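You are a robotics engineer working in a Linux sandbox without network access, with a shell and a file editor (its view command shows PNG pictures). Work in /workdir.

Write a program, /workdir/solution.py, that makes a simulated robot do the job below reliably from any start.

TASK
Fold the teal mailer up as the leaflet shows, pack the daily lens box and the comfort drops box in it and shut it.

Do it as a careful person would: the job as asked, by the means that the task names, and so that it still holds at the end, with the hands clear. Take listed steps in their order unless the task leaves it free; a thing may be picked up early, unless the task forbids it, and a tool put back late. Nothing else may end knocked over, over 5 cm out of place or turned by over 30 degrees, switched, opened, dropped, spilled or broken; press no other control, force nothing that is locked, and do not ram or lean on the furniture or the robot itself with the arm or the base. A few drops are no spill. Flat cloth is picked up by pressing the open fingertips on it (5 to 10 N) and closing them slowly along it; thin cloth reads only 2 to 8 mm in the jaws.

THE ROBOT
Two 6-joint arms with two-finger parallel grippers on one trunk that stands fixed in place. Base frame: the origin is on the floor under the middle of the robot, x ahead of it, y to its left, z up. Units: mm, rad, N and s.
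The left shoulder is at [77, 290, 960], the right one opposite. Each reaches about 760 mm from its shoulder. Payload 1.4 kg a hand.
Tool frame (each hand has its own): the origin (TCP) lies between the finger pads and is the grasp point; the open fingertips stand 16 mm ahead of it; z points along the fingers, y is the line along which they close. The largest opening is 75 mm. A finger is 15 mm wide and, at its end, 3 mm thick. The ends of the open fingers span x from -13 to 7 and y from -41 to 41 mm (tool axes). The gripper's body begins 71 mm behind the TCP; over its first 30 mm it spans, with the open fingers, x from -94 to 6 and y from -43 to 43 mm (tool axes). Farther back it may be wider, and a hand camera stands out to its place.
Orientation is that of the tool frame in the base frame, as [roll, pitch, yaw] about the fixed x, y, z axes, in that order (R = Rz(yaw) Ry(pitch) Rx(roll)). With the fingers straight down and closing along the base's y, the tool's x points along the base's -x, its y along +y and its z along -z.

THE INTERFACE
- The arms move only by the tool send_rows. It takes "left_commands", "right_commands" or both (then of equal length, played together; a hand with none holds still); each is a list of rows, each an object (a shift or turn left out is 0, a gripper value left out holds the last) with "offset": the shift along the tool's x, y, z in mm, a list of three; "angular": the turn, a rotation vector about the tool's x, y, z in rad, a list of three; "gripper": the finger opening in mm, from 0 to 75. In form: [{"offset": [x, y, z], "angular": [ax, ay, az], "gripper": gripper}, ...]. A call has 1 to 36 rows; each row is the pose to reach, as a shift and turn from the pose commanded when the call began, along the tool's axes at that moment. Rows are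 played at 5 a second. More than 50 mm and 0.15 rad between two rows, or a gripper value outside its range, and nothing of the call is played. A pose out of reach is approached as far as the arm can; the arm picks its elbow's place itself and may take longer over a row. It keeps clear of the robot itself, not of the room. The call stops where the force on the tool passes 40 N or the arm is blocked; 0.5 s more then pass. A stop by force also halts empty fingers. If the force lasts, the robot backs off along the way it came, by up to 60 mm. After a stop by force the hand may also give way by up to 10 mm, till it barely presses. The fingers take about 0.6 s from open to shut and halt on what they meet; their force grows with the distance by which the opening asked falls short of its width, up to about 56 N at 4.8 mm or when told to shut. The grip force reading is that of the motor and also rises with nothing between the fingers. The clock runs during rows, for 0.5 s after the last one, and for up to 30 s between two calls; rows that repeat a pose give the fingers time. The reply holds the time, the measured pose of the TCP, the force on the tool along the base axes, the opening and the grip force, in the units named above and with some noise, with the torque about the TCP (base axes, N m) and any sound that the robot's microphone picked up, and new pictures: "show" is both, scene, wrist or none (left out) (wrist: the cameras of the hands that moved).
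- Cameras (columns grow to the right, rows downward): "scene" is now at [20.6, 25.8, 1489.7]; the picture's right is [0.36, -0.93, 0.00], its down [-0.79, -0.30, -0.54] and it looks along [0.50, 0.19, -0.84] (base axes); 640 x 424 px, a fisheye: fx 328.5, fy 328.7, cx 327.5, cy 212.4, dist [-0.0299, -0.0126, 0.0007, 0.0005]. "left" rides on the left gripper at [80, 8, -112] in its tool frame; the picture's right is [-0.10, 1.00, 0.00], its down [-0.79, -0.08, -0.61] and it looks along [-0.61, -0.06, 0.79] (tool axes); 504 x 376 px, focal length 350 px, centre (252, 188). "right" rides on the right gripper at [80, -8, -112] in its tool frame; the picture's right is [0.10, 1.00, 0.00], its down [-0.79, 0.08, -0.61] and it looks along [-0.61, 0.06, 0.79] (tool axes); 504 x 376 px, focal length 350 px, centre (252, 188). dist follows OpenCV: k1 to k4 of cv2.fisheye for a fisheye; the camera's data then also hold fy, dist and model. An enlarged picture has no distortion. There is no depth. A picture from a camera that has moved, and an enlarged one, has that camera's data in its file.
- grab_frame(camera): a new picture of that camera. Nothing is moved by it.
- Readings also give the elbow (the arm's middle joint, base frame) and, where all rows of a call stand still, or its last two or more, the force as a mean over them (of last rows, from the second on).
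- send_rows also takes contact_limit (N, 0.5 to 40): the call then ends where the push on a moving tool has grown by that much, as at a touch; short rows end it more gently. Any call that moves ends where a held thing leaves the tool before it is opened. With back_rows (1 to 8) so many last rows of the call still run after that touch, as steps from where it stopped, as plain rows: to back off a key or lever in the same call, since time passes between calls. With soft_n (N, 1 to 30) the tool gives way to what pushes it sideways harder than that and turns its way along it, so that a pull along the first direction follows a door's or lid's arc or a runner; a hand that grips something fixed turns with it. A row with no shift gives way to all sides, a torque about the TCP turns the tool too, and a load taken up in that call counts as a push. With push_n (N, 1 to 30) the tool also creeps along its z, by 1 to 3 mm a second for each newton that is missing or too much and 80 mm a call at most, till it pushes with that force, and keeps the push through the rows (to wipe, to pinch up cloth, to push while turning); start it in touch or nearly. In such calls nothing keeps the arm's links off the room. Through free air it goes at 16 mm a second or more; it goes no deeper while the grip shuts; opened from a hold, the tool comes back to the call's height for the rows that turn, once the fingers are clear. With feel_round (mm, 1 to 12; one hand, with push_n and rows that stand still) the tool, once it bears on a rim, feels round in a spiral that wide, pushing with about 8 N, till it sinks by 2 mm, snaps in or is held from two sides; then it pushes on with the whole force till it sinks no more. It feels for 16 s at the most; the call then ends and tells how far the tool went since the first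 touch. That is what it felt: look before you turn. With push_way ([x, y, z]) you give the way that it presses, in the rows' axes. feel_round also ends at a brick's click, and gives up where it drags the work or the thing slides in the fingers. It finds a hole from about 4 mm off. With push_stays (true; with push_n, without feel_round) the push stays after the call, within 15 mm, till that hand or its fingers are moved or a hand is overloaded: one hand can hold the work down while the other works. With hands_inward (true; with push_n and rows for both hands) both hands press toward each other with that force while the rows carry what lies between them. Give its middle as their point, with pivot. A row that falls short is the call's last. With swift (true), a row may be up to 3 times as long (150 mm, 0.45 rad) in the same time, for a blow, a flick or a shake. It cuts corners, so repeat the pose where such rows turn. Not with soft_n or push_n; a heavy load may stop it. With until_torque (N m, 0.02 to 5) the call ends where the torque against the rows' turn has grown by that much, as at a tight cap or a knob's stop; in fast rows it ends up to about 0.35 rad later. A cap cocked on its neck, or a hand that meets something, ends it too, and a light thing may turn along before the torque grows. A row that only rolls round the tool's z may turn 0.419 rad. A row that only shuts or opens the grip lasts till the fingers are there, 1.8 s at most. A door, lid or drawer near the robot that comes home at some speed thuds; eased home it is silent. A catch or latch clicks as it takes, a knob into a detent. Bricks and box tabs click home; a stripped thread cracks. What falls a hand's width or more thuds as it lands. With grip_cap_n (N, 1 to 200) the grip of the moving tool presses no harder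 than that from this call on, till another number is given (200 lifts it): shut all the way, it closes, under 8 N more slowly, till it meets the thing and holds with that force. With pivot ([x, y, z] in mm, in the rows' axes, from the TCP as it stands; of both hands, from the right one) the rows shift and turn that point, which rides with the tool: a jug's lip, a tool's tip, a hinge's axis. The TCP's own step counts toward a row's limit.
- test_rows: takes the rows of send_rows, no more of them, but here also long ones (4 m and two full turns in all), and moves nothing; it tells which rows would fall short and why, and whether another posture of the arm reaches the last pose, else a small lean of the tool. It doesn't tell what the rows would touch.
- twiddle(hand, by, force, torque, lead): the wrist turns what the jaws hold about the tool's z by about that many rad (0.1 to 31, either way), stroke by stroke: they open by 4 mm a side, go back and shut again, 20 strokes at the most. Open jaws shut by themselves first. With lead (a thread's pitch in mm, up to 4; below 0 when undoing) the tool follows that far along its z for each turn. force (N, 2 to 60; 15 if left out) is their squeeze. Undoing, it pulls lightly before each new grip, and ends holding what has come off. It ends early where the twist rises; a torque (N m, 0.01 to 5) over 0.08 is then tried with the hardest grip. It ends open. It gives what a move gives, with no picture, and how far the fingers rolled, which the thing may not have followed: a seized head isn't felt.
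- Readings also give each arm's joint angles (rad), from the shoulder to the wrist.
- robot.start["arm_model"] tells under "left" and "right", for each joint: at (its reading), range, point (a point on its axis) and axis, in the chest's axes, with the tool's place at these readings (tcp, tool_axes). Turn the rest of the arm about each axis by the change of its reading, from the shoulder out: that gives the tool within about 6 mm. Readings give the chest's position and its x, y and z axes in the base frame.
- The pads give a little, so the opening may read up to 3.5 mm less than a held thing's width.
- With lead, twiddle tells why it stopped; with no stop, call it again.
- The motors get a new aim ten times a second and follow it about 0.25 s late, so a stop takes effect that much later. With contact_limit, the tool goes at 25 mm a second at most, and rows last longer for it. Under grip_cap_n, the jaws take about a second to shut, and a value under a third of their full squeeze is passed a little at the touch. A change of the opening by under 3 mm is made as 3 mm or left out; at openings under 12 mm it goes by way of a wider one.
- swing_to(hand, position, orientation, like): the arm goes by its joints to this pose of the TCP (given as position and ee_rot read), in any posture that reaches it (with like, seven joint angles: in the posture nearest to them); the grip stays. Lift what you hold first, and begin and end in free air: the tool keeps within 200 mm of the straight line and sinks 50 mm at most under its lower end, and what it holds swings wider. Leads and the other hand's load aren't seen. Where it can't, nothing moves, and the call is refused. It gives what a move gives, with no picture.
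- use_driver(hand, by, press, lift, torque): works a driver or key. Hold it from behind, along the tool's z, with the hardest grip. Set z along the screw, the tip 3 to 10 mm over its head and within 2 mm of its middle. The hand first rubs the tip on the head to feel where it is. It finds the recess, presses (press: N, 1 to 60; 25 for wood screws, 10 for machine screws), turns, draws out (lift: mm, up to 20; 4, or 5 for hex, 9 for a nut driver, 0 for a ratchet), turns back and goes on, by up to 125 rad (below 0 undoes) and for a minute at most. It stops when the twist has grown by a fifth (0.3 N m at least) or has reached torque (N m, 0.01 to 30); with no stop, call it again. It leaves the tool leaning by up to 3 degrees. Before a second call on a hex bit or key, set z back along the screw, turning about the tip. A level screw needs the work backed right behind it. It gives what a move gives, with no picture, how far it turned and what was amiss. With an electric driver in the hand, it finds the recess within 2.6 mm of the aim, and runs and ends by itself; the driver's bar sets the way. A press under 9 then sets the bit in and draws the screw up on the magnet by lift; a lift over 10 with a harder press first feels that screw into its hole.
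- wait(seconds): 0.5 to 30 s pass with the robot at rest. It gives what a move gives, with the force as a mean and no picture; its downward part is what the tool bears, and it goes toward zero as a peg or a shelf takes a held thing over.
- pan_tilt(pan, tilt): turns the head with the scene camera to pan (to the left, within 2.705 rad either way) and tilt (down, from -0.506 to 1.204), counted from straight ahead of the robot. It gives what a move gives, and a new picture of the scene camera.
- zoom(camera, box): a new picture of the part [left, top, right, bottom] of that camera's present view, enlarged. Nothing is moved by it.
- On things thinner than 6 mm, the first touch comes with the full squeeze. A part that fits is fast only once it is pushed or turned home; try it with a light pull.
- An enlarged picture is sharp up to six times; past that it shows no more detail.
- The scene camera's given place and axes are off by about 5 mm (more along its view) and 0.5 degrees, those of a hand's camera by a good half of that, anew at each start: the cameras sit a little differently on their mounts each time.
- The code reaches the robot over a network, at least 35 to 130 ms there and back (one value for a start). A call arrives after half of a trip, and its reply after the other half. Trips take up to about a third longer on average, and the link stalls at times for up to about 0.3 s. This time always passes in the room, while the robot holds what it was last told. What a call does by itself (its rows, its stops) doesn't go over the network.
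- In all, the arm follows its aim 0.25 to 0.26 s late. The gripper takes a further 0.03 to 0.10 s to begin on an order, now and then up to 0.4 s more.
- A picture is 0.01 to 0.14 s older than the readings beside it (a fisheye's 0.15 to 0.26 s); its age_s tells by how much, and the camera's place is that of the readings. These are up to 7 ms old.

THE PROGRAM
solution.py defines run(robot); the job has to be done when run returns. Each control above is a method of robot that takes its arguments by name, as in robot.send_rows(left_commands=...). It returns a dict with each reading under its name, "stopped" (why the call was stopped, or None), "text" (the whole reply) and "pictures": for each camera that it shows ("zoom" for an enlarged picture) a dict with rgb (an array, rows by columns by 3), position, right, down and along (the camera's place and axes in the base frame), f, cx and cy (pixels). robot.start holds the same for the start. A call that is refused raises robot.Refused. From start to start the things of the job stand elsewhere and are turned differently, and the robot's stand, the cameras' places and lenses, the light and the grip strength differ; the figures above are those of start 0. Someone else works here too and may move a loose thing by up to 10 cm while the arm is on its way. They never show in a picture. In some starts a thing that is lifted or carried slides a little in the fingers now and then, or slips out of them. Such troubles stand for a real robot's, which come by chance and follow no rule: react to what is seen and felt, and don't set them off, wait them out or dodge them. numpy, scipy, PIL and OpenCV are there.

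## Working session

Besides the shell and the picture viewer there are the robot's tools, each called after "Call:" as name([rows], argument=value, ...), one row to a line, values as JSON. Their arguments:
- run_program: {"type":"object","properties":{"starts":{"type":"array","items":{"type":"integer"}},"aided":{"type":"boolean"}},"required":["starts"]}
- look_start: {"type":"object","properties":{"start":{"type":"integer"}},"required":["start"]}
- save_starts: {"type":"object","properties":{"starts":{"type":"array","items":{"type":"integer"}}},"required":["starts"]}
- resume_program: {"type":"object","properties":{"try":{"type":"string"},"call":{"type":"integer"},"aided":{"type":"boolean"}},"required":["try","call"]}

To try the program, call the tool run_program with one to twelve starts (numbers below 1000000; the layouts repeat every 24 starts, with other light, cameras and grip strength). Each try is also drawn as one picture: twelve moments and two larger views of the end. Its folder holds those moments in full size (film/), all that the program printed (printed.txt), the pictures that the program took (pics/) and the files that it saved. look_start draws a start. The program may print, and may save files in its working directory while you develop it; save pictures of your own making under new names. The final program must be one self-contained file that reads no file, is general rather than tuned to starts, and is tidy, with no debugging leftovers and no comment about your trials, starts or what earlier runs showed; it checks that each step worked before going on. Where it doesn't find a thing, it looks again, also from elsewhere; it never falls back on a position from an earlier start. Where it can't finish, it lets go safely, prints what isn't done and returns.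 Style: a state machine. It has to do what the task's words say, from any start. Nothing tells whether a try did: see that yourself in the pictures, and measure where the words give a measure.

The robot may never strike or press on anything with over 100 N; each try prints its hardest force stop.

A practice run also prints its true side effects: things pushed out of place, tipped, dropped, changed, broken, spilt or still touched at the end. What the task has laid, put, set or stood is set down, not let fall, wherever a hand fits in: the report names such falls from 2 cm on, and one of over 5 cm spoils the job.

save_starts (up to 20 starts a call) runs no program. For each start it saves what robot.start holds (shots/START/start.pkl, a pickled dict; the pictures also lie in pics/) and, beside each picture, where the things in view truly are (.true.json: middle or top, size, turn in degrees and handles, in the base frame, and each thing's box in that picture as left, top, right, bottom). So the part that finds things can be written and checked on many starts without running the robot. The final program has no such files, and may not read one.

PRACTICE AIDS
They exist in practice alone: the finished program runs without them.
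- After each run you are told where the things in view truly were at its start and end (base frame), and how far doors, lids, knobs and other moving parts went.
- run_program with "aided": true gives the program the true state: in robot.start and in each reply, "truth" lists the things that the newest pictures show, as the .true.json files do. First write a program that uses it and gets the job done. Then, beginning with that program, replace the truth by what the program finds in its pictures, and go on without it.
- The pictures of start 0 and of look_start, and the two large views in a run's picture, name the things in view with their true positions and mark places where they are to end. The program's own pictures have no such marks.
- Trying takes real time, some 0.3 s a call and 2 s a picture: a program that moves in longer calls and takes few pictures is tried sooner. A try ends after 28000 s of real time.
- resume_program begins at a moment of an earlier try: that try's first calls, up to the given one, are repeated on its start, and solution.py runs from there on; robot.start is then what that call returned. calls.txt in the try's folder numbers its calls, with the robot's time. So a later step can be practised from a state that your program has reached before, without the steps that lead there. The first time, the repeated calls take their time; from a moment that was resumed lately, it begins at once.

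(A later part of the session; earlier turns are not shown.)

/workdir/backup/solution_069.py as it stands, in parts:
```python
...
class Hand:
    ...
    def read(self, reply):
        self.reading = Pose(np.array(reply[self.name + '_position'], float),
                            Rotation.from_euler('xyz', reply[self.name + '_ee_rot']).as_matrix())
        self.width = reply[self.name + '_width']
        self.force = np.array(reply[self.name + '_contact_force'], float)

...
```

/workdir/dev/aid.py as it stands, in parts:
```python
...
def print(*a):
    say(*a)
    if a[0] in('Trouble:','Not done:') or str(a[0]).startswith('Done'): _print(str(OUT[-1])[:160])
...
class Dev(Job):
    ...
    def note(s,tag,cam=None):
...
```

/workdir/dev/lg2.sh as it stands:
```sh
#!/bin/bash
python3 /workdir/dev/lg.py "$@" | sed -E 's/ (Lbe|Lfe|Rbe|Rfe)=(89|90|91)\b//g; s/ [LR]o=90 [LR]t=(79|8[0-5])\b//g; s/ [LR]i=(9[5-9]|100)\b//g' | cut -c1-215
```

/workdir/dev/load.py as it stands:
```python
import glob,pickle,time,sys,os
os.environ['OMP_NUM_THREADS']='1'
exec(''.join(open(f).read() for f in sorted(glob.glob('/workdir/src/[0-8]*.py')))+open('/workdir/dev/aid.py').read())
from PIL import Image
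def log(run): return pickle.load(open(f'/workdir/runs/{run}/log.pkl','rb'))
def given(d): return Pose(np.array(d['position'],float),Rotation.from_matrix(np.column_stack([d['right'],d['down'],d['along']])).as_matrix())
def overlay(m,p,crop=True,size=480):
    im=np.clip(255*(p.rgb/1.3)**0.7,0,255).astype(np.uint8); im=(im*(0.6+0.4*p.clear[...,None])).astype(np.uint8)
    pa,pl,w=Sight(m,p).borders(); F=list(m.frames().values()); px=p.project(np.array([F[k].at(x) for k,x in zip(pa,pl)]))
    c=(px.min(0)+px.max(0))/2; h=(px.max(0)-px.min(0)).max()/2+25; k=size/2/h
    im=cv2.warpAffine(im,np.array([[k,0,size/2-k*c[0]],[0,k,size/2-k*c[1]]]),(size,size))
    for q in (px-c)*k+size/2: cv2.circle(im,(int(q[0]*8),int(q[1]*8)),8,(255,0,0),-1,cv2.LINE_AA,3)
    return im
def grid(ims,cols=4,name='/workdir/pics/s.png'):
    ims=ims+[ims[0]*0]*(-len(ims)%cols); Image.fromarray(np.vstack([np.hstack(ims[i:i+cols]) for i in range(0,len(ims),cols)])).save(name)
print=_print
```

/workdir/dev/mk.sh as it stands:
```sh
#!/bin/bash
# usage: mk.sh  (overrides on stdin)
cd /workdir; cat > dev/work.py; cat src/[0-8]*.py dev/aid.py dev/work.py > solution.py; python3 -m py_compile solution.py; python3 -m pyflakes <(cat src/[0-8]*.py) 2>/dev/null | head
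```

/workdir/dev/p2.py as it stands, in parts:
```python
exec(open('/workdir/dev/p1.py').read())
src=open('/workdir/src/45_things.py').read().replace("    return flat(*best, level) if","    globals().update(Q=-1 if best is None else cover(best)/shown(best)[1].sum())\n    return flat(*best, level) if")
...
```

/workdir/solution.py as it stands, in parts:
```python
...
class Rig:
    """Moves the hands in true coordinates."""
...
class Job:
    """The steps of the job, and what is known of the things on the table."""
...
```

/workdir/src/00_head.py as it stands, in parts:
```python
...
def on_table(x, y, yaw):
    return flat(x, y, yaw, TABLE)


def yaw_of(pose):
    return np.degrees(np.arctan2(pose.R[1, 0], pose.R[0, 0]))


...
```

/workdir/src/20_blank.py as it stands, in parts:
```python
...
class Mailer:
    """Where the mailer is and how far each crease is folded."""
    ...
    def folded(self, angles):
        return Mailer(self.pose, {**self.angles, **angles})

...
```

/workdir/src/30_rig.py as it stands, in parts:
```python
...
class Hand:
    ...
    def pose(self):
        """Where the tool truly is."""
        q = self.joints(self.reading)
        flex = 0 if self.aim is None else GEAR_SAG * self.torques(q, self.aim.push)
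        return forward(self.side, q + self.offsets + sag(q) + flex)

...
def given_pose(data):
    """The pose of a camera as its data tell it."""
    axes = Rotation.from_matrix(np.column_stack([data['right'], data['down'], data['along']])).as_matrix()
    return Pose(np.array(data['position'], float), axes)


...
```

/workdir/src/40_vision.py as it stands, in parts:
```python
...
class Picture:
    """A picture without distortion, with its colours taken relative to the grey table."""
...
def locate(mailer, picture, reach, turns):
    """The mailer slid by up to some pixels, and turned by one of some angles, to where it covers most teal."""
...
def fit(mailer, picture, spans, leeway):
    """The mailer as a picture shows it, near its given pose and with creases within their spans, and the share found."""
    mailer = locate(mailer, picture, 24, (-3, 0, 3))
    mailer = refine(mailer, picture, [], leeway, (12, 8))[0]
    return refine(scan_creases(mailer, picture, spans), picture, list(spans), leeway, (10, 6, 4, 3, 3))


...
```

View /workdir/pics/s.png

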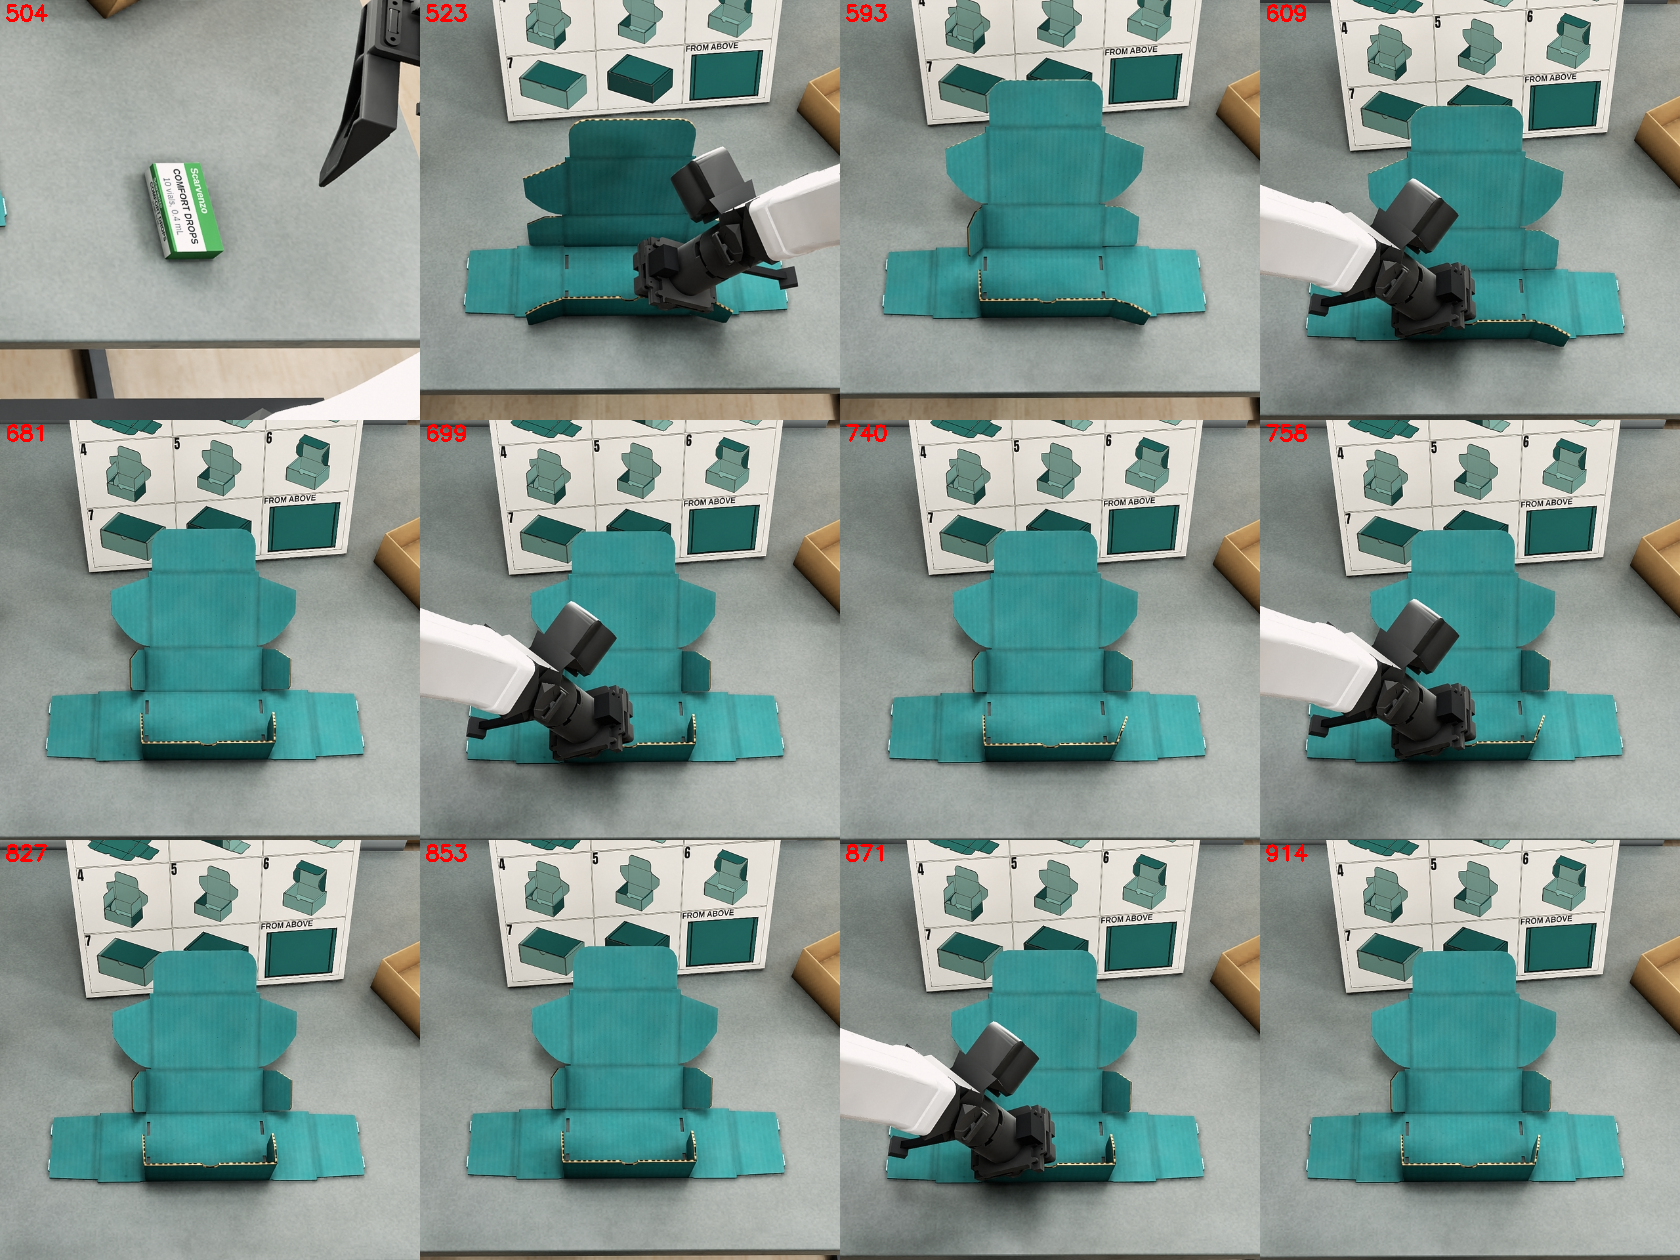

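```bash
cd /workdir && cat > dev/u1.py <<'EOF'
# offline fits on the pictures of an unaided run
import sys,json,glob
exec(open('/workdir/backup/solution_069.py').read())
def load(run,n):
    j=json.load(open('/workdir/runs/%s/pics/%d_zoom.json'%(run,n))); j['rgb']=cv2.imread('/workdir/runs/%s/pics/%d_zoom.png'%(run,n))[...,::-1].copy()
    return j
if __name__=='__main__':
    run='069_start15'
    print(json.load(open('/workdir/runs/%s/pics/593_zoom.json'%run)))
    print(sorted(int(f.split('/')[-1].split('_')[0]) for f in glob.glob('/workdir/runs/%s/pics/*_zoom.png'%run)))
EOF
python3 dev/u1.py; ls runs/069_start15/film
```

```text
{'position': [15.0, -0.1, 1479.9], 'right': [-0.0007, -1.0, 0.0], 'down': [-0.9128, 0.0006, -0.4085], 'along': [0.4085, -0.0003, -0.9128], 'f': 902.1, 'cx': 265.8, 'cy': 494.6, 'age_s': 0.247}
[11, 12, 76, 139, 142, 143, 144, 149, 150, 151, 152, 194, 195, 196, 197, 236, 237, 238, 248, 262, 265, 269, 272, 281, 294, 324, 325, 326, 333, 345, 348, 351, 359, 360, 361, 364, 403, 404, 405, 411, 471, 473, 474, 477, 502, 503, 504, 509, 523, 593, 594, 595, 598, 609, 681, 682, 683, 686, 699, 740, 741, 742, 745, 758, 827, 828, 829, 832, 853, 854, 855, 858, 871, 914, 915, 916]
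00_0s.png
01_35s.png
02_56s.png
03_95s.png
04_139s.png
05_198s.png
06_251s.png
07_352s.png
08_504s.png
09_665s.png
10_740s.png
11_856s.png
```

```bash
cd /workdir && cat > dev/u2.py <<'EOF'
exec(open('/workdir/dev/u1.py').read().split("if __name__")[0])
run='069_start15'
m=Mailer(on_table(395,-50,0),{'front':86,'back':80})
free=['front','back',('front ear',1),('back ear',1),('front ear',-1),('back ear',-1)]
ims=[]
for n,ang in [(471,{'back':48}),(502,{'back':80}),(509,{}),(523,{}),(593,{'back':62,('front ear',1):85,('back ear',1):80}),(681,{('front ear',-1):85,('back ear',-1):50}),(740,{}),(827,{}),(853,{}),(914,{})]:
    d=load(run,n); p=Picture(d,given_pose(d)); m=m.folded(ang)
    m=locate(m,p,60,(-3,0,3))
    for k in range(2):
        m,q=fit(m,p,{k:(m.angles[k]-25,m.angles[k]+25) for k in free},(10,10,8,0.7,0.7,5))
    print(n,'%.2f'%q,np.round(m.pose.p),round(yaw_of(m.pose),1),{k if isinstance(k,str) else k[0][0]+str(k[1]):round(m.angles[k]) for k in free})
EOF
python3 dev/u2.py; python3 - <<'EOF'
import cv2,numpy as np
a=[cv2.imread('/workdir/runs/069_start15/film/%s.png'%n) for n in ('08_504s','09_665s','10_740s')]
print(a[0].shape)
cv2.imwrite('/workdir/pics/s.png',np.hstack([cv2.resize(x[0:300,200:480],None,fx=2,fy=2) for x in a]))
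EOF
```

```text
471 0.94 [402. -42. 749.] 1.1 {'front': 89, 'back': 41, 'f1': -16, 'b1': -3, 'f-1': -15, 'b-1': -1}
502 0.86 [404. -41. 748.] 0.8 {'front': 88, 'back': 84, 'f1': -16, 'b1': -5, 'f-1': -15, 'b-1': -4}
509 0.73 [404. -41. 748.] 0.9 {'front': 88, 'back': 84, 'f1': -16, 'b1': -5, 'f-1': -15, 'b-1': -55}
523 0.69 [406. -42. 748.] 0.9 {'front': 87, 'back': 82, 'f1': -16, 'b1': -5, 'f-1': -15, 'b-1': -27}
593 0.96 [409. -41. 747.] 0.6 {'front': 85, 'back': 52, 'f1': 87, 'b1': 70, 'f-1': -16, 'b-1': -3}
681 0.95 [411. -42. 750.] 0.6 {'front': 86, 'back': 32, 'f1': 87, 'b1': 70, 'f-1': 85, 'b-1': 49}
740 0.95 [412. -45. 749.] 0.7 {'front': 86, 'back': 33, 'f1': 87, 'b1': 70, 'f-1': 67, 'b-1': 49}
827 0.94 [418. -48. 749.] 0.8 {'front': 85, 'back': 33, 'f1': 87, 'b1': 70, 'f-1': 88, 'b-1': 49}
853 0.95 [405. -45. 749.] 0.5 {'front': 86, 'back': 34, 'f1': 87, 'b1': 70, 'f-1': 89, 'b-1': 49}
914 0.95 [408. -47. 749.] 0.6 {'front': 86, 'back': 32, 'f1': 87, 'b1': 70, 'f-1': 76, 'b-1': 49}
(400, 640, 3)
```

View /workdir/pics/s.png

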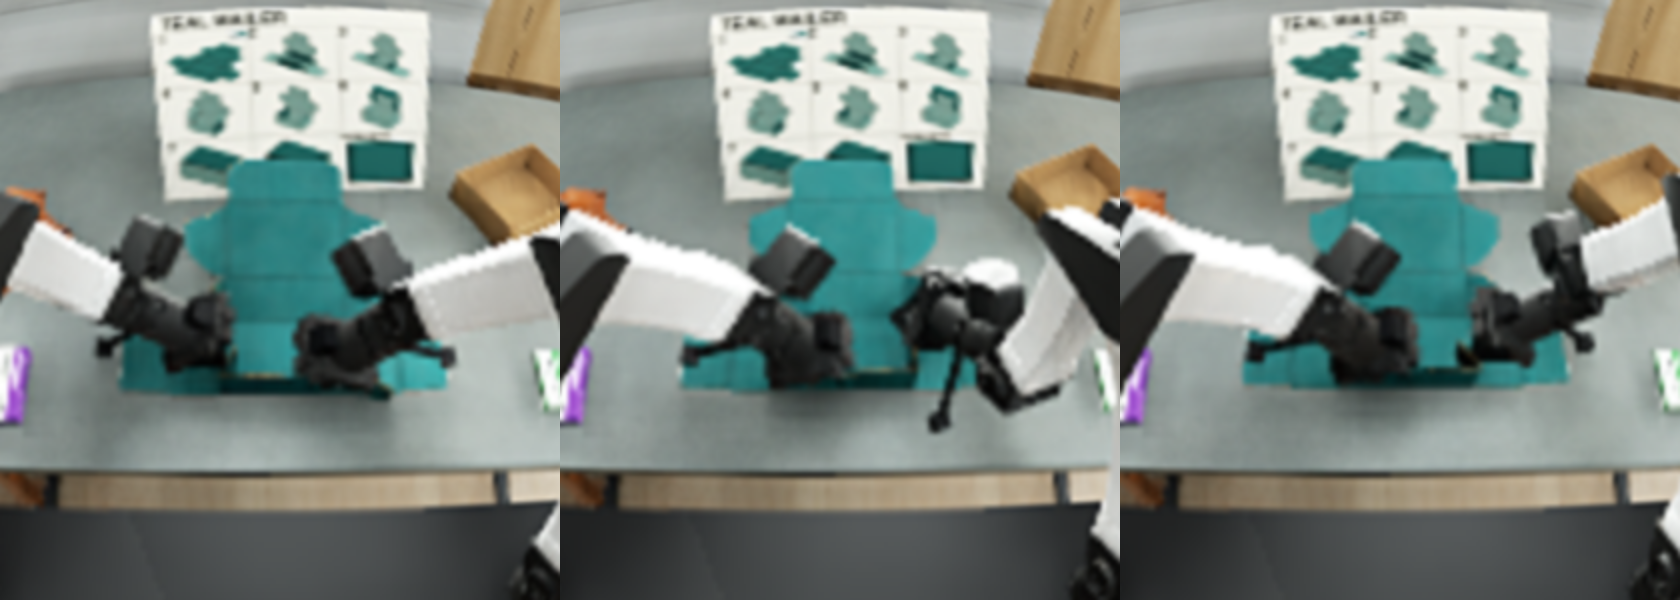

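```bash
cd /workdir && cat dev/lg.py; for r in runs/064_start* runs/065_start* runs/066_start*; do echo $r; dev/lg2.sh $(basename $r) 'ears in' | grep -E "over:" | sed -E 's/M\([^)]*\) y-?[0-9]+ //' | cut -c1-170 | sed -n '1p;3p'; done 2>&1 | head -70
```

```text
import sys,re
# lg.py run [from] [to] : compact log; plain looks are left out
L=open(f'/workdir/runs/{sys.argv[1]}/log.txt').read().splitlines(); a=sys.argv[2] if len(sys.argv)>2 else ''; b=sys.argv[3] if len(sys.argv)>3 else None
on=False; last=None; at=''
for l in L:
    if l[:1]=='@': at=l; continue
    if a in l: on=True
    if on and b and b in l: print(at,l); break
    l=re.sub(' +',' ',l).replace('[ ','[').strip()
    if l[:5]=='Step:': l=at+' '+l[6:].upper()
    if 'look' in l[:14]:
        l=re.sub(r' [lr] e\[.*','',l); m=re.search(r'q([\d.]+) M\((\S+),(\S+)\) y(\S+)(?: err\((\S+),(\S+)\) (\S+) t(\d+))?',l); v=[float(x or 0) for x in m.groups()]
        bad=[w for w in l[m.end():].split() if '/' in w and abs(eval(w.split('=')[1].replace('/','-(')+')'))>5]
        same=last and v[0]>0.72 and max(abs(v[i]-last[i]) for i in (1,2,4,5))<2.5 and abs(v[6])<1.2 and v[7]<2 and bad_last==[w.split('=')[0] for w in bad]
        if same: continue
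        last=v; bad_last=[w.split('=')[0] for w in bad]; l=l[:m.end()]+' '+' '.join(bad)
    if on: print(l[:230])
runs/064_start10
[66] over: t0 Lbe=147 Lfe=-12 Lw=4 Rfe=-12 back=66 front=87 | l e[2 0 1] F[-1 0 -1] w0.0 P[2 -2 -2] r e[-1 -3 -3] F[-1 -1 28] w2.2 P[0 0 -20]
[74] over: t0 Lbe=86 Rbe=145 Rfe=-12 back=66 front=87 | l e[0 1 -2] F[-1 1 24] w2.2 P[0 0 -20] r e[1 0 1] F[0 -2 -2] w0.0 P[1 1 -1]
runs/064_start2
[73] over: t0 Lbe=145 Lfe=-14 Rfe=-14 back=66 front=87 | l e[0 0 -1] F[0 1 2] w0.0 P[1 -1 -1] r e[0 -5 -3] F[-1 0 26] w2.2 P[0 0 -20]
[81] over: t0 Lbe=84 Lfe=86 Rbe=146 Rfe=-14 Rw=4 back=66 front=86 | l e[1 4 -3] F[0 -1 24] w2.2 P[0 0 -20] r e[1 -1 0] F[1 0 -3] w0.0 P[1 1 -1]
runs/064_start4
[74] over: t0 Lbe=146 Lfe=-5 Lw=4 Rfe=-5 back=66 front=86 lid=2 | l e[1 0 0] F[0 0 0] w0.0 P[1 -1 -1] r e[1 -1 -1] F[-1 0 24] w2.1 P[0 0 -20]
[82] over: t0 Lbe=85 Lfe=85 Rbe=146 Rfe=-5 back=66 front=86 lid=2 | l e[0 1 -3] F[-1 0 26] w2.1 P[0 0 -20] r e[2 0 1] F[0 0 -1] w0.0 P[2 2 -2]
runs/064_start5
[62] over: t0 Lbe=145 Lfe=-13 Lw=10 Rfe=-13 back=66 front=86 | l e[2 0 1] F[0 0 1] w0.0 P[1 -2 -1] r e[-3 -1 -2] F[0 -1 25] w2.1 P[0 0 -20]
[70] over: t0 Lbe=85 Rbe=142 Rfe=-13 back=62 front=86 | l e[1 2 0] F[0 0 23] w2.3 P[0 0 -20] r e[2 0 1] F[0 0 0] w0.0 P[4 3 -4]
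runs/064_start6
[55] over: t0 Lbe=146 Lfe=-15 Rfe=-15 back=66 front=86 | l e[1 1 0] F[-1 1 2] w0.0 P[2 -2 -3] r e[-1 -1 -3] F[-2 -1 26] w2.2 P[0 0 -20]
[63] over: t0 Lbe=86 Lfe=87 Rbe=147 Rfe=-15 Rw=4 back=67 front=86 | l e[2 1 -2] F[-1 -2 26] w2.2 P[0 0 -20] r e[2 0 0] F[-1 -1 0] w0.0 P[3 2 -3]
runs/064_start7
[76] over: t0 Lbe=146 Lfe=-13 Lw=4 Rfe=-13 back=67 front=86 lid=3 | l e[1 0 0] F[-1 1 1] w0.0 P[3 -3 -3] r e[0 -1 -2] F[-1 -1 27] w2.3 P[0 0 -20]
[84] over: t0 Lbe=86 Lfe=88 Rbe=148 Rfe=-13 back=65 front=86 | l e[2 3 -2] F[-1 -2 25] w2.0 P[0 0 -20] r e[1 -1 1] F[-1 0 2] w0.0 P[1 1 -1]
runs/064_start8
[75] over: t0 Lbe=148 Lfe=-13 Lw=4 Rfe=-13 back=66 front=86 | l e[1 1 0] F[0 0 -2] w0.0 P[2 -2 -2] r e[1 -2 -1] F[-1 0 25] w2.1 P[0 0 -20]
[83] over: t0 Lbe=86 Lfe=88 Rbe=144 Rfe=-13 back=67 front=86 | l e[4 1 0] F[-2 0 24] w2.1 P[0 0 -20] r e[0 -1 0] F[0 0 -3] w0.0 P[2 1 -2]
runs/064_start9
[73] over: t0 Lbe=141 Lfe=-12 Rfe=-12 back=66 front=86 | l e[1 1 1] F[0 1 0] w0.0 P[2 -2 -2] r e[0 -2 -1] F[0 0 24] w2.3 P[0 0 -20]
[81] over: t0 Lbe=82 Rbe=139 Rfe=-12 Rw=4 back=66 front=86 | l e[1 5 -3] F[-2 1 28] w2.2 P[0 0 -20] r e[0 -1 0] F[1 0 -3] w0.0 P[2 1 -2]
runs/065_start0
[67] over: t0 Lbe=146 Lfe=-15 Rfe=-15 back=66 front=87 | l e[1 0 0] F[0 0 -1] w0.0 P[3 -2 -3] r e[-3 -2 -1] F[-1 -2 30] w2.1 P[0 0 -20]
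[75] over: t0 Lbe=86 Lfe=88 Rbe=145 Rfe=-15 Rw=4 back=66 front=86 | l e[1 2 -2] F[-1 1 26] w2.1 P[0 0 -20] r e[2 -2 2] F[-1 0 1] w0.0 P[3 3 -3]
runs/065_start1
[63] over: t0 Lbe=145 Lfe=-9 Rfe=-9 back=67 front=86 | l e[1 2 -1] F[1 -1 -2] w0.0 P[2 -2 -2] r e[2 -1 -2] F[-1 1 24] w2.2 P[0 0 -20]
[71] over: t0 Lbe=84 Rbe=148 Rfe=-9 Rw=4 back=65 front=87 | l e[0 3 -2] F[0 -1 24] w2.2 P[0 0 -20] r e[1 0 0] F[0 0 -1] w0.0 P[2 1 -2]
runs/065_start11
[73] over: t0 Lbe=148 Lfe=-14 Lw=4 Rfe=-14 back=66 front=87 lid=3 | l e[1 1 -1] F[-2 0 -1] w0.0 P[3 -2 -3] r e[-1 -4 -3] F[-2 -3 29] w2.3 P[0 0 -20]
[81] over: t0 Lbe=86 Lfe=88 Rbe=142 Rfe=-14 back=67 front=87 | l e[2 -2 2] F[-2 2 26] w2.0 P[0 0 -13] r e[2 -1 0] F[-1 0 1] w0.0 P[2 2 -2]
runs/065_start3
[75] over: t0 Lbe=152 Lfe=-13 Lw=9 Rfe=-13 back=66 front=87 | l e[2 0 0] F[0 0 -2] w0.0 P[1 -1 -1] r e[0 -1 -1] F[-1 1 24] w2.1 P[0 0 -20]
[83] over: t0 Lfe=88 Rbe=148 Rfe=-13 back=66 front=86 | l e[2 0 -2] F[-1 -1 26] w2.1 P[0 0 -20] r e[2 0 1] F[-1 0 1] w0.0 P[2 2 -2]
runs/065_start5
[62] over: t0 Lbe=145 Lfe=-13 Lw=10 Rfe=-13 back=65 front=87 | l e[1 -1 1] F[0 1 0] w0.0 P[2 -2 -2] r e[-2 -3 -3] F[0 -2 25] w2.1 P[0 0 -20]
[70] over: t0 Lbe=84 Lfe=88 Rbe=145 Rfe=-13 back=67 front=86 | l e[-2 2 -2] F[-2 1 27] w2.3 P[0 0 -20] r e[0 -1 0] F[1 0 -2] w0.0 P[2 1 -2]
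runs/065_start6
[55] over: t0 Lbe=146 Lfe=-14 Rfe=-14 back=66 front=86 | l e[1 1 0] F[0 0 -4] w0.0 P[1 0 -1] r e[-1 -1 -2] F[0 0 26] w2.2 P[0 0 -20]
[63] over: t0 Lbe=84 Lfe=86 Rbe=144 Rfe=-14 Rw=4 back=66 front=87 | l e[-2 3 -2] F[-2 -2 24] w2.2 P[0 0 -20] r e[2 -1 1] F[0 -2 2] w0.0 P[2 3 -3]
runs/066_start0
[67] over: t0 Lbe=147 Lfe=-13 Rfe=-13 back=66 front=87 | l e[2 0 0] F[0 1 -1] w0.0 P[2 -1 -2] r e[-1 0 -1] F[-1 -2 25] w2.1 P[0 0 -20]
[75] over: t0 Lbe=86 Rbe=145 Rfe=-13 Rw=4 back=66 front=87 | l e[-2 2 -3] F[-1 0 25] w2.1 P[0 0 -20] r e[2 -1 1] F[0 -1 2] w0.0 P[3 3 -3]
runs/066_start1
[63] over: t0 Lbe=148 Lfe=-8 Rfe=-8 back=66 front=87 lid=3 | l e[1 0 0] F[-1 1 -1] w0.0 P[2 -2 -3] r e[1 -2 -1] F[-1 0 25] w2.1 P[0 0 -20]
[71] over: t0 Lbe=86 Lfe=88 Rbe=149 Rfe=-8 Rw=4 back=66 front=86 | l e[1 2 -3] F[-1 2 26] w2.2 P[0 0 -20] r e[1 -1 0] F[-1 0 -2] w0.0 P[2 1 -2]
runs/066_start10
[66] over: t0 Lbe=147 Lfe=-10 Rfe=-10 back=67 front=87 lid=3 | l e[1 1 0] F[-2 1 0] w0.0 P[2 -1 -2] r e[-3 -3 -3] F[-2 -1 26] w2.2 P[0 0 -20]
[74] over: t0 Lbe=86 Rbe=144 Rfe=-10 Rw=5 back=66 front=86 | l e[0 2 -3] F[-1 0 24] w2.2 P[0 0 -20] r e[2 -1 0] F[0 -1 -3] w0.0 P[2 2 -2]
runs/066_start3
[74] over: t0 Lbe=152 Lfe=-14 Lw=4 Rfe=-14 back=67 front=87 lid=4 | l e[2 1 0] F[0 -1 0] w0.0 P[2 -1 -2] r e[-2 -2 -1] F[-2 -1 24] w2.1 P[0 0 -20]
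[82] over: t0 Lfe=88 Rbe=149 Rfe=-13 back=65 front=87 | l e[1 0 -1] F[-3 0 24] w2.1 P[0 0 -20] r e[2 -1 0] F[0 0 1] w0.0 P[1 0 0]
runs/066_start9
[73] over: t0 Lbe=143 Lfe=-13 Lw=-3 Rfe=-13 back=66 front=86 | l e[1 0 1] F[0 0 -1] w0.0 P[2 -2 -2] r e[0 -4 -3] F[-1 0 24] w2.2 P[0 0 -20]
[81] over: t0 Lbe=84 Lfe=88 Rbe=141 Rfe=-13 Rw=4 back=67 front=86 | l e[1 3 -2] F[0 0 24] w2.2 P[0 0 -20] r e[1 -1 0] F[-2 -1 -1] w0.0 P[2 2 -2]
```

```bash
cd /workdir && cat > /tmp/w1.py <<'EOF'
STOP=['roll the']
_go=Rig.go
TRACE=[]
def go(s,paths,**k):
    _go(s,paths,**k)
    if TRACE: D.note('t')
Rig.go=go
def crease_ears(s,side):
    TRACE[:]=[1] if side==1 else []
    try: Job.crease_ears(s,side)
    finally: TRACE[:]=[]
Dev.crease_ears=crease_ears
STOP=['right ears']
EOF
dev/mk.sh < /tmp/w1.py; tail -3 solution.py
```

```text
    finally: TRACE[:]=[]
Dev.crease_ears=crease_ears
STOP=['right ears']
```

Call:
run_program(starts=[15], aided=true)

```text
start 15: the program ran to its end; ended at 555 s after 615 calls; force stops 0; side effects: none; picture: runs/070_start15/film.png
truly, at the start (base frame, mm): teal mailer middle [417.0, -49.0, 741.0], turned -84.0 degrees; daily lens box middle [408.0, 287.0, 750.0], turned -109.0 degrees; teal mailer inside top [421.0, -49.0, 743.0], turned -84.0 degrees; comfort drops box middle [420.0, -404.0, 749.0], turned -129.0 degrees; teal mailer left front ear middle [322.0, 51.0, 741.0], turned to -0.0 degrees (shut 90.0, open 0.0); teal mailer right inner wall middle [436.0, -237.0, 741.0], turned to 0.0 degrees (shut 90.0, open 0.0); teal mailer left wall top middle [401.0, 105.0, 741.0], turned to 0.0 degrees (shut 90.0, open 0.0); teal mailer left outer wall middle [405.0, 70.0, 741.0], turned to -0.0 degrees (shut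 90.0, open 0.0); teal mailer right wall top middle [433.0, -203.0, 741.0], turned to 0.0 degrees (shut 90.0, open 0.0); teal mailer left inner wall middle [398.0, 139.0, 741.0], turned to 0.0 degrees (shut 90.0, open 0.0); teal mailer right front ear middle [344.0, -166.0, 741.0], turned to -0.0 degrees (shut 90.0, open 0.0); teal mailer right outer wall middle [429.0, -169.0, 741.0], turned to -0.0 degrees (shut 90.0, open 0.0); teal mailer front wall middle [332.0, -58.0, 741.0], turned to 0.0 degrees (shut 90.0, open 0.0); teal mailer left back ear middle [490.0, 67.0, 741.0], turned to 0.0 degrees (shut 90.0, open 0.0); teal mailer right back ear middle [512.0, -149.0, 741.0], turned to 0.0 degrees (shut 90.0, open 0.0); teal mailer back wall middle [502.0, -41.0, 741.0], turned to -0.0 degrees (shut 90.0, open 0.0)
truly, at the end (base frame, mm): teal mailer middle [398.0, -48.0, 742.0], turned -89.0 degrees; daily lens box middle [361.0, 333.0, 750.0], turned -179.0 degrees; teal mailer inside top [402.0, -48.0, 743.0], turned -89.0 degrees; comfort drops box middle [364.0, -429.0, 749.0], turned -180.0 degrees; teal mailer right inner wall middle [402.0, -237.0, 742.0], turned to 0.2 degrees (shut 90.0, open 0.0); teal mailer right wall top middle [401.0, -203.0, 742.0], turned to -0.3 degrees (shut 90.0, open 0.0); teal mailer right front ear middle [339.0, -158.0, 771.0], turned to -12.9 degrees (shut 90.0, open 0.0); teal mailer right outer wall middle [401.0, -168.0, 742.0], turned to 0.4 degrees (shut 90.0, open 0.0); orange t-shirt middle [602.0, 387.0, 768.0], its own corners (two of the hem, then the upper outer ends) [[539.0, 405.0, 742.0], [568.0, 318.0, 742.0], [598.0, 291.0, 741.0], [558.0, 469.0, 741.0]], the middle of its top edge [702.0, 366.0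, 742.0], 20% lying open; teal mailer left inner wall middle [394.0, 141.0, 742.0], turned to 0.1 degrees (shut 90.0, open 0.0); teal mailer right back ear middle [474.0, -155.0, 764.0], turned to -1.1 degrees (shut 90.0, open 0.0); teal mailer right lid wing middle [528.0, -146.0, 831.0], turned to 0.0 degrees (shut 90.0, open 0.0); teal mailer left wall top middle [395.0, 106.0, 742.0], turned to 0.2 degrees (shut 90.0, open 0.0); teal mailer front wall middle [342.0, -50.0, 773.0], turned to 85.7 degrees (shut 90.0, open 0.0)
truly, parts that move: teal mailer left front ear turns from 90 (shut) to 0 (open) degrees: -0 at the start, -27.7 to 155.4 on the way, 88.1 at the end; teal mailer right inner wall turns from 90 (shut) to 0 (open) degrees: 0 at the start, 0 to 0.4 on the way, 0.2 at the end; teal mailer left wall top turns from 90 (shut) to 0 (open) degrees: 0 at the start, 0 to 0.2 on the way, 0.2 at the end; teal mailer left outer wall turns from 90 (shut) to 0 (open) degrees: -0 at the start, -0 to 0.5 on the way, -0 at the end; teal mailer right wall top turns from 90 (shut) to 0 (open) degrees: 0 at the start, -0.3 to 0.6 on the way, -0.3 at the end; teal mailer left inner wall turns from 90 (shut) to 0 (open) degrees: 0 at the start, 0 to 0.1 on the way, 0.1 at the end; teal mailer right front ear turns from 90 (shut) to 0 (open) degrees: -0 at the start, -27.7 to 4 on the way, -12.9 at the end; teal mailer right outer wall turns from 90 (shut) to 0 (open) degrees: -0 at the start, -0 to 1.3 on the way, 0.4 at the end
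```

```bash
cd /workdir; grep -n "cal \|FOLD\|Step" runs/070_start15/log.txt | head -20; sed -n '/Step: fold the back wall/,$p' runs/070_start15/log.txt | sed -E 's/ +/ /g' | cut -c1-200
```

```text
2:Step: survey the table
6:  cal 19 [[8, -12, 4, 27, 19, -19], [-15, 0, -10, 57, -18, -26]]
12:Step: lay the daily lens box aside
21:Step: lay the comfort drops box aside
31:Step: raise the back wall
43:Step: bring the mailer within reach
50:Step: raise the front wall
57:Step: fold the front wall up
63:Step: fold the back wall up
68:Step: fold the left ears in
Step: fold the back wall up
 [67] look q0.95 M(386,-49) y1 err(-11,-1) -0.1 t0 front=87/87 back=40/42 Lfe=-12/-13 Rfe=-12/-13 r e[-4 0 -1] F[0 0 1] w75.0
 [68] over: M(397,-48,742) y1 t0 Lfe=-13 Lw=10 Rbe=-2 Rfe=-13 front=87 lid=16 | l e[2 1 1] F[2 2 4] w0.0 r e[-3 1 1] F[ 4 -1 24] w75.0 P[ 0 0 -16]
 [69] look q0.88 M(386,-49) y1 err(-11,-1) -0.2 t0 front=87/87 back=83 Lfe=-12/-13 Rfe=-12/-13 
@492 [72] t=457.0
Step: fold the left ears in
 [73] t: M(397,-48,742) y1 t0 Lfe=-13 Rfe=-13 front=87 | 
 [74] t: M(397,-48,742) y1 t0 Lfe=-13 Lw=10 Rfe=-13 back=81 front=87 lid=4 | r e[-2 -1 -1] F[0 0 1] w36.0
 [75] look q0.90 M(386,-49) y1 err(-11,-1) -0.2 t0 front=87/87 back=83/81 Lfe=-12/-13 Lw=0/10 Rfe=-12/-13 r e[-2 -1 -1] F[0 0 1] w36.0
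 [76] t: M(397,-48,742) y1 t0 Lfe=-13 Rfe=-13 back=81 front=87 lid=4 | r e[-4 -2 -2] F[0 1 1] w36.0
 [77] t: M(397,-48,742) y1 t0 Lfe=-13 Rfe=-13 back=81 front=87 lid=4 | r e[3 3 1] F[-2 0 2] w36.0
 [78] t: M(397,-48,742) y1 t0 Lfe=-13 Rfe=-13 back=81 front=87 lid=4 | r e[0 0 0] F[ 2 1 -2] w36.0
 [79] t: M(396,-48,742) y1 t0 Lfe=-13 Rfe=-13 back=80 front=87 lid=4 | r e[-1 0 0] F[3 2 1] w2.0
 . pinched r e[-1 0 0] F[3 2 1] w2.0
 [80] t: M(395,-48,742) y1 t0 Lfe=-13 Rfe=-13 back=80 front=86 lid=4 | r e[-3 -1 0] F[ 0 3 25] w2.0 P[ 0 0 -20]
 [81] look q0.87 M(385,-50) y1 err(-10,-2) -0.2 t0 front=86/86 back=83/80 Lfe=-13/-13 Rfe=-11/-13 r e[-3 -1 0] F[ 0 3 25] w2.0 P[ 0 0 -20]
 [82] t: M(395,-48,742) y1 t0 Lfe=-13 Lw=10 Rfe=-13 back=80 front=86 | l e[-2 2 -2] F[-1 0 1] w0.0 r e[-3 -1 0] F[-1 3 24] w2.0 P[ 0 0 -20]
 [83] t: M(395,-48,742) y1 t0 Lfe=-13 Lw=10 Rfe=-13 back=80 front=86 | l e[-1 -1 2] F[-2 0 2] w0.0 r e[-3 -1 0] F[-1 2 24] w2.0 P[ 0 0 -20]
 [84] t: M(395,-48,742) y1 t0 Lbe=20 Lfe=-13 Lw=10 Rfe=-13 back=82 front=86 | l e[-1 -1 -1] F[ 5 0 -2] w0.0 P[-1 -1 0] r e[-3 -1 0] F[-2 2 25] w2.0 P[ 0 0 -20]
 [85] t: M(395,-48,742) y1 t0 Lbe=48 Lfe=-13 Lw=10 Rfe=-13 back=82 front=86 | l e[-6 -1 1] F[ 3 1 -2] w0.0 P[-1 -1 0] r e[-3 -1 0] F[ 0 1 24] w2.0 P[ 0 0 -20]
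 [86] t: M(396,-48,742) y1 t0 Lbe=69 Lfe=-13 Lw=10 Rfe=-13 back=68 front=86 | l e[-11 0 -4] F[ 3 0 -3] w0.0 P[ 0 -2 0] r e[-3 -1 0] F[-1 0 25] w2.0 P[ 0 0 -20]
 [87] t: M(396,-48,742) y1 t0 Lbe=89 Lfe=-13 Lw=10 Rfe=-13 back=62 front=86 | l e[ 2 -1 2] F[ 1 2 -3] w0.0 P[ 2 -2 0] r e[-3 -1 0] F[-1 1 25] w2.0 P[ 0 0 -20]
 [88] t: M(396,-48,742) y1 t0 Lbe=111 Lfe=-13 Lw=10 Rfe=-13 back=64 front=86 lid=4 | l e[ 5 -1 7] F[ 2 1 -4] w0.0 P[ 3 -2 0] r e[-3 -1 0] F[-2 0 24] w2.0 P[ 0 0 -20]
 [89] t: M(396,-48,742) y1 t0 Lbe=136 Lfe=-13 Lw=10 Rfe=-13 back=64 front=86 lid=4 | l e[ 6 -1 7] F[-2 2 -2] w0.0 P[ 3 -2 -1] r e[-3 -1 0] F[ 0 2 24] w2.0 P[ 0 0 -20]
 [90] t: M(396,-48,742) y1 t0 Lbe=150 Lfe=-13 Lw=10 Rfe=-13 back=64 front=86 lid=4 | l e[4 0 4] F[-2 1 -2] w0.0 P[ 3 -2 -2] r e[-3 -1 0] F[-1 1 24] w2.0 P[ 0 0 -20]
 [91] t: M(396,-48,742) y1 t0 Lbe=148 Lfe=-13 Lw=10 Rfe=-13 back=64 front=86 lid=4 | l e[2 2 0] F[ 0 2 -3] w0.0 P[ 3 -2 -2] r e[-3 -1 0] F[-2 1 26] w2.0 P[ 0 0 -20]
 [92] t: M(396,-48,742) y1 t0 Lbe=148 Lfe=-13 Lw=10 Rfe=-13 back=64 front=86 lid=4 | l e[ 1 1 -1] F[0 1 0] w0.0 P[ 3 -2 -2] r e[-3 -1 0] F[-1 1 24] w2.0 P[ 0 0 -20]
 [93] over: M(396,-48,742) y1 t0 Lbe=148 Lfe=-13 Lw=10 Rfe=-13 back=64 front=86 lid=4 | l e[ 1 1 -1] F[0 1 0] w0.0 P[ 3 -2 -2] r e[-3 -1 0] F[-1 1 24] w2.0 P[ 0 0 -20]
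 [94] t: M(396,-49,741) y1 t0 Lbe=66 Lfe=-13 Lw=10 Rfe=-13 back=40 front=86 | l e[ 3 -1 0] F[-2 0 2] w0.0 r e[-3 -1 0] F[ 0 1 25] w2.0 P[ 0 0 -20]
 [95] t: M(396,-49,741) y1 t0 Lbe=70 Lfe=-13 Lw=10 Rfe=-13 back=48 front=86 | l e[ 2 -1 0] F[ 2 -1 -3] w0.0 r e[-2 -1 0] F[-1 1 25] w2.0 P[ 0 0 -20]
 [96] t: M(396,-49,742) y1 t0 Lbe=70 Lfe=-13 Rfe=-13 back=48 front=86 | l e[-8 3 -6] F[1 1 2] w0.0 r e[-2 -1 0] F[-2 2 24] w2.0 P[ 0 0 -20]
 [97] t: M(396,-49,742) y1 t0 Lbe=70 Lfe=-13 Rfe=-13 back=48 front=86 | l e[ 0 0 -1] F[0 3 3] w0.0 r e[-2 -1 0] F[-1 1 23] w2.0 P[ 0 0 -20]
 [98] t: M(396,-49,742) y1 t0 Lbe=70 Lfe=17 Rfe=-13 back=48 front=86 | l e[-1 -1 0] F[-4 2 1] w0.0 P[1 0 0] r e[-2 -1 0] F[-1 0 23] w2.0 P[ 0 0 -20]
 [99] t: M(396,-49,742) y1 t0 Lbe=70 Lfe=47 Rfe=-13 back=48 front=86 | l e[ 1 -2 1] F[-3 2 1] w0.0 P[ 1 -1 0] r e[-2 -1 0] F[-2 0 25] w2.0 P[ 0 0 -20]
 [100] t: M(396,-49,742) y1 t0 Lbe=70 Lfe=73 Rfe=-13 back=48 front=86 | l e[ 5 -2 4] F[-2 1 2] w0.0 P[ 1 -1 0] r e[-2 -1 0] F[-1 0 24] w2.0 P[ 0 0 -20]
 [101] t: M(396,-49,742) y1 t0 Lbe=70 Lfe=92 Rfe=-13 back=48 front=86 | l e[-3 -1 -1] F[-2 2 1] w0.0 P[-1 -2 -1] r e[-2 -1 0] F[-1 1 25] w2.0 P[ 0 0 -20]
 [102] t: M(396,-49,742) y1 t0 Lbe=70 Lfe=114 Rfe=-13 back=48 front=86 | l e[-2 0 -1] F[-1 2 2] w0.0 P[-1 -1 0] r e[-2 -1 0] F[-1 1 25] w2.0 P[ 0 0 -20]
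 [103] t: M(396,-49,742) y1 t0 Lbe=70 Lfe=140 Rfe=-13 back=48 front=86 | l e[-4 0 0] F[0 2 2] w0.0 P[-2 0 0] r e[-2 -1 0] F[-1 0 25] w2.0 P[ 0 0 -20]
 [104] t: M(396,-49,742) y1 t0 Lbe=70 Lfe=154 Rfe=-13 back=48 front=86 | l e[-3 1 -1] F[0 2 2] w0.0 P[-1 0 0] r e[-2 -1 0] F[-1 0 24] w2.0 P[ 0 0 -20]
 [105] t: M(396,-49,742) y1 t0 Lbe=70 Lfe=155 Rfe=-13 back=48 front=86 | l e[-4 1 -2] F[ 2 1 -1] w0.0 P[-1 0 0] r e[-2 -1 0] F[-2 1 24] w2.0 P[ 0 0 -20]
 [106] t: M(396,-49,742) y1 t0 Lbe=70 Lfe=151 Rfe=-13 back=48 front=86 | l e[ 0 -1 0] F[-3 1 1] w0.0 P[-1 0 0] r e[-2 -1 0] F[ 0 0 24] w2.0 P[ 0 0 -20]
 [107] over: M(396,-49,742) y1 t0 Lbe=70 Lfe=151 Rfe=-13 back=48 front=86 | l e[ 0 -1 0] F[-3 1 1] w0.0 P[-1 0 0] r e[-2 -1 0] F[ 0 0 24] w2.0 P[ 0 0 -20]
 [108] t: M(396,-49,742) y1 t0 Lbe=70 Lfe=88 Rfe=-13 back=48 front=86 | l e[-3 0 0] F[ 2 -1 -3] w0.0 r e[-2 -1 0] F[-1 0 24] w2.0 P[ 0 0 -20]
 [109] t: M(396,-49,742) y1 t0 Lbe=70 Lfe=88 Rfe=-13 back=48 front=86 | l e[1 0 1] F[ 2 -2 -3] w0.0 r e[-2 -1 0] F[-2 1 25] w2.0 P[ 0 0 -20]
 [110] t: M(398,-48,742) y1 t1 Lbe=70 Lfe=88 Rfe=-13 back=49 front=86 | l e[-1 0 0] F[ 1 -1 -3] w0.0 r e[ 1 -1 3] F[-1 1 -2] w2.0
 [111] t: M(398,-48,742) y1 t0 Lbe=70 Lfe=88 Rfe=-13 back=49 front=86 | l e[-1 0 0] F[ 2 0 -3] w0.0 r e[2 0 4] F[ 0 0 -2] w30.0
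 [112] t: M(398,-48,742) y1 t0 Lbe=70 Lfe=88 Lw=10 Rfe=-13 back=49 front=86 | l e[-1 0 0] F[ 1 -1 -2] w0.0 r e[2 0 3] F[ 0 0 -2] w30.0
 [113] look q0.96 M(388,-49) y1 err(-10,-1) -0.1 t0 front=85/86 back=51 Lfe=88 Lbe=70 Rfe=-12/-13 
@615 [116] t=554.1
end t=554.1
```

```bash
cd /workdir && cat dev/p1.py; cat > /tmp/v.py <<'EOF'
exec(open('/workdir/dev/p1.py').read())
L=log('070_start15')
ims=[]
for i in (84,85,86,87,88,89,93,94,95):
    d=L[i]['pic']; im=cv2.imdecode(np.frombuffer(d['rgb'],np.uint8),1); h,w=im.shape[:2]
    c=im[int(h*.25):int(h*.72),int(w*.08):int(w*.55)]; c=cv2.resize(c,(480,480),interpolation=cv2.INTER_CUBIC); c=np.uint8(255*(c/255.)**0.7); cv2.putText(c,str(i),(5,20),0,.7,(0,0,255),2); ims.append(c)
cv2.imwrite('/workdir/pics/s.png',np.vstack([np.hstack(ims[i:i+3]) for i in (0,3,6)]))
EOF
python3 /tmp/v.py
```

```text
exec(open('/workdir/dev/load.py').read())
def dec(e): return dict(e['pic'],rgb=cv2.imdecode(np.frombuffer(e['pic']['rgb'],np.uint8),1)[...,::-1].copy())
def hands(e):
    H={1:Hand('left',1),-1:Hand('right',-1)}
    for k,h in H.items(): vars(h).update(rich(e['state']['hands'][k]))
    return H
def pic(e):
    p=Picture(dec(e),rich(e['cam']))
    for h in hands(e).values(): p.blank_out(*arm_balls(h.side,h.joints(h.pose()),max(h.width,0)))
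    return p
```

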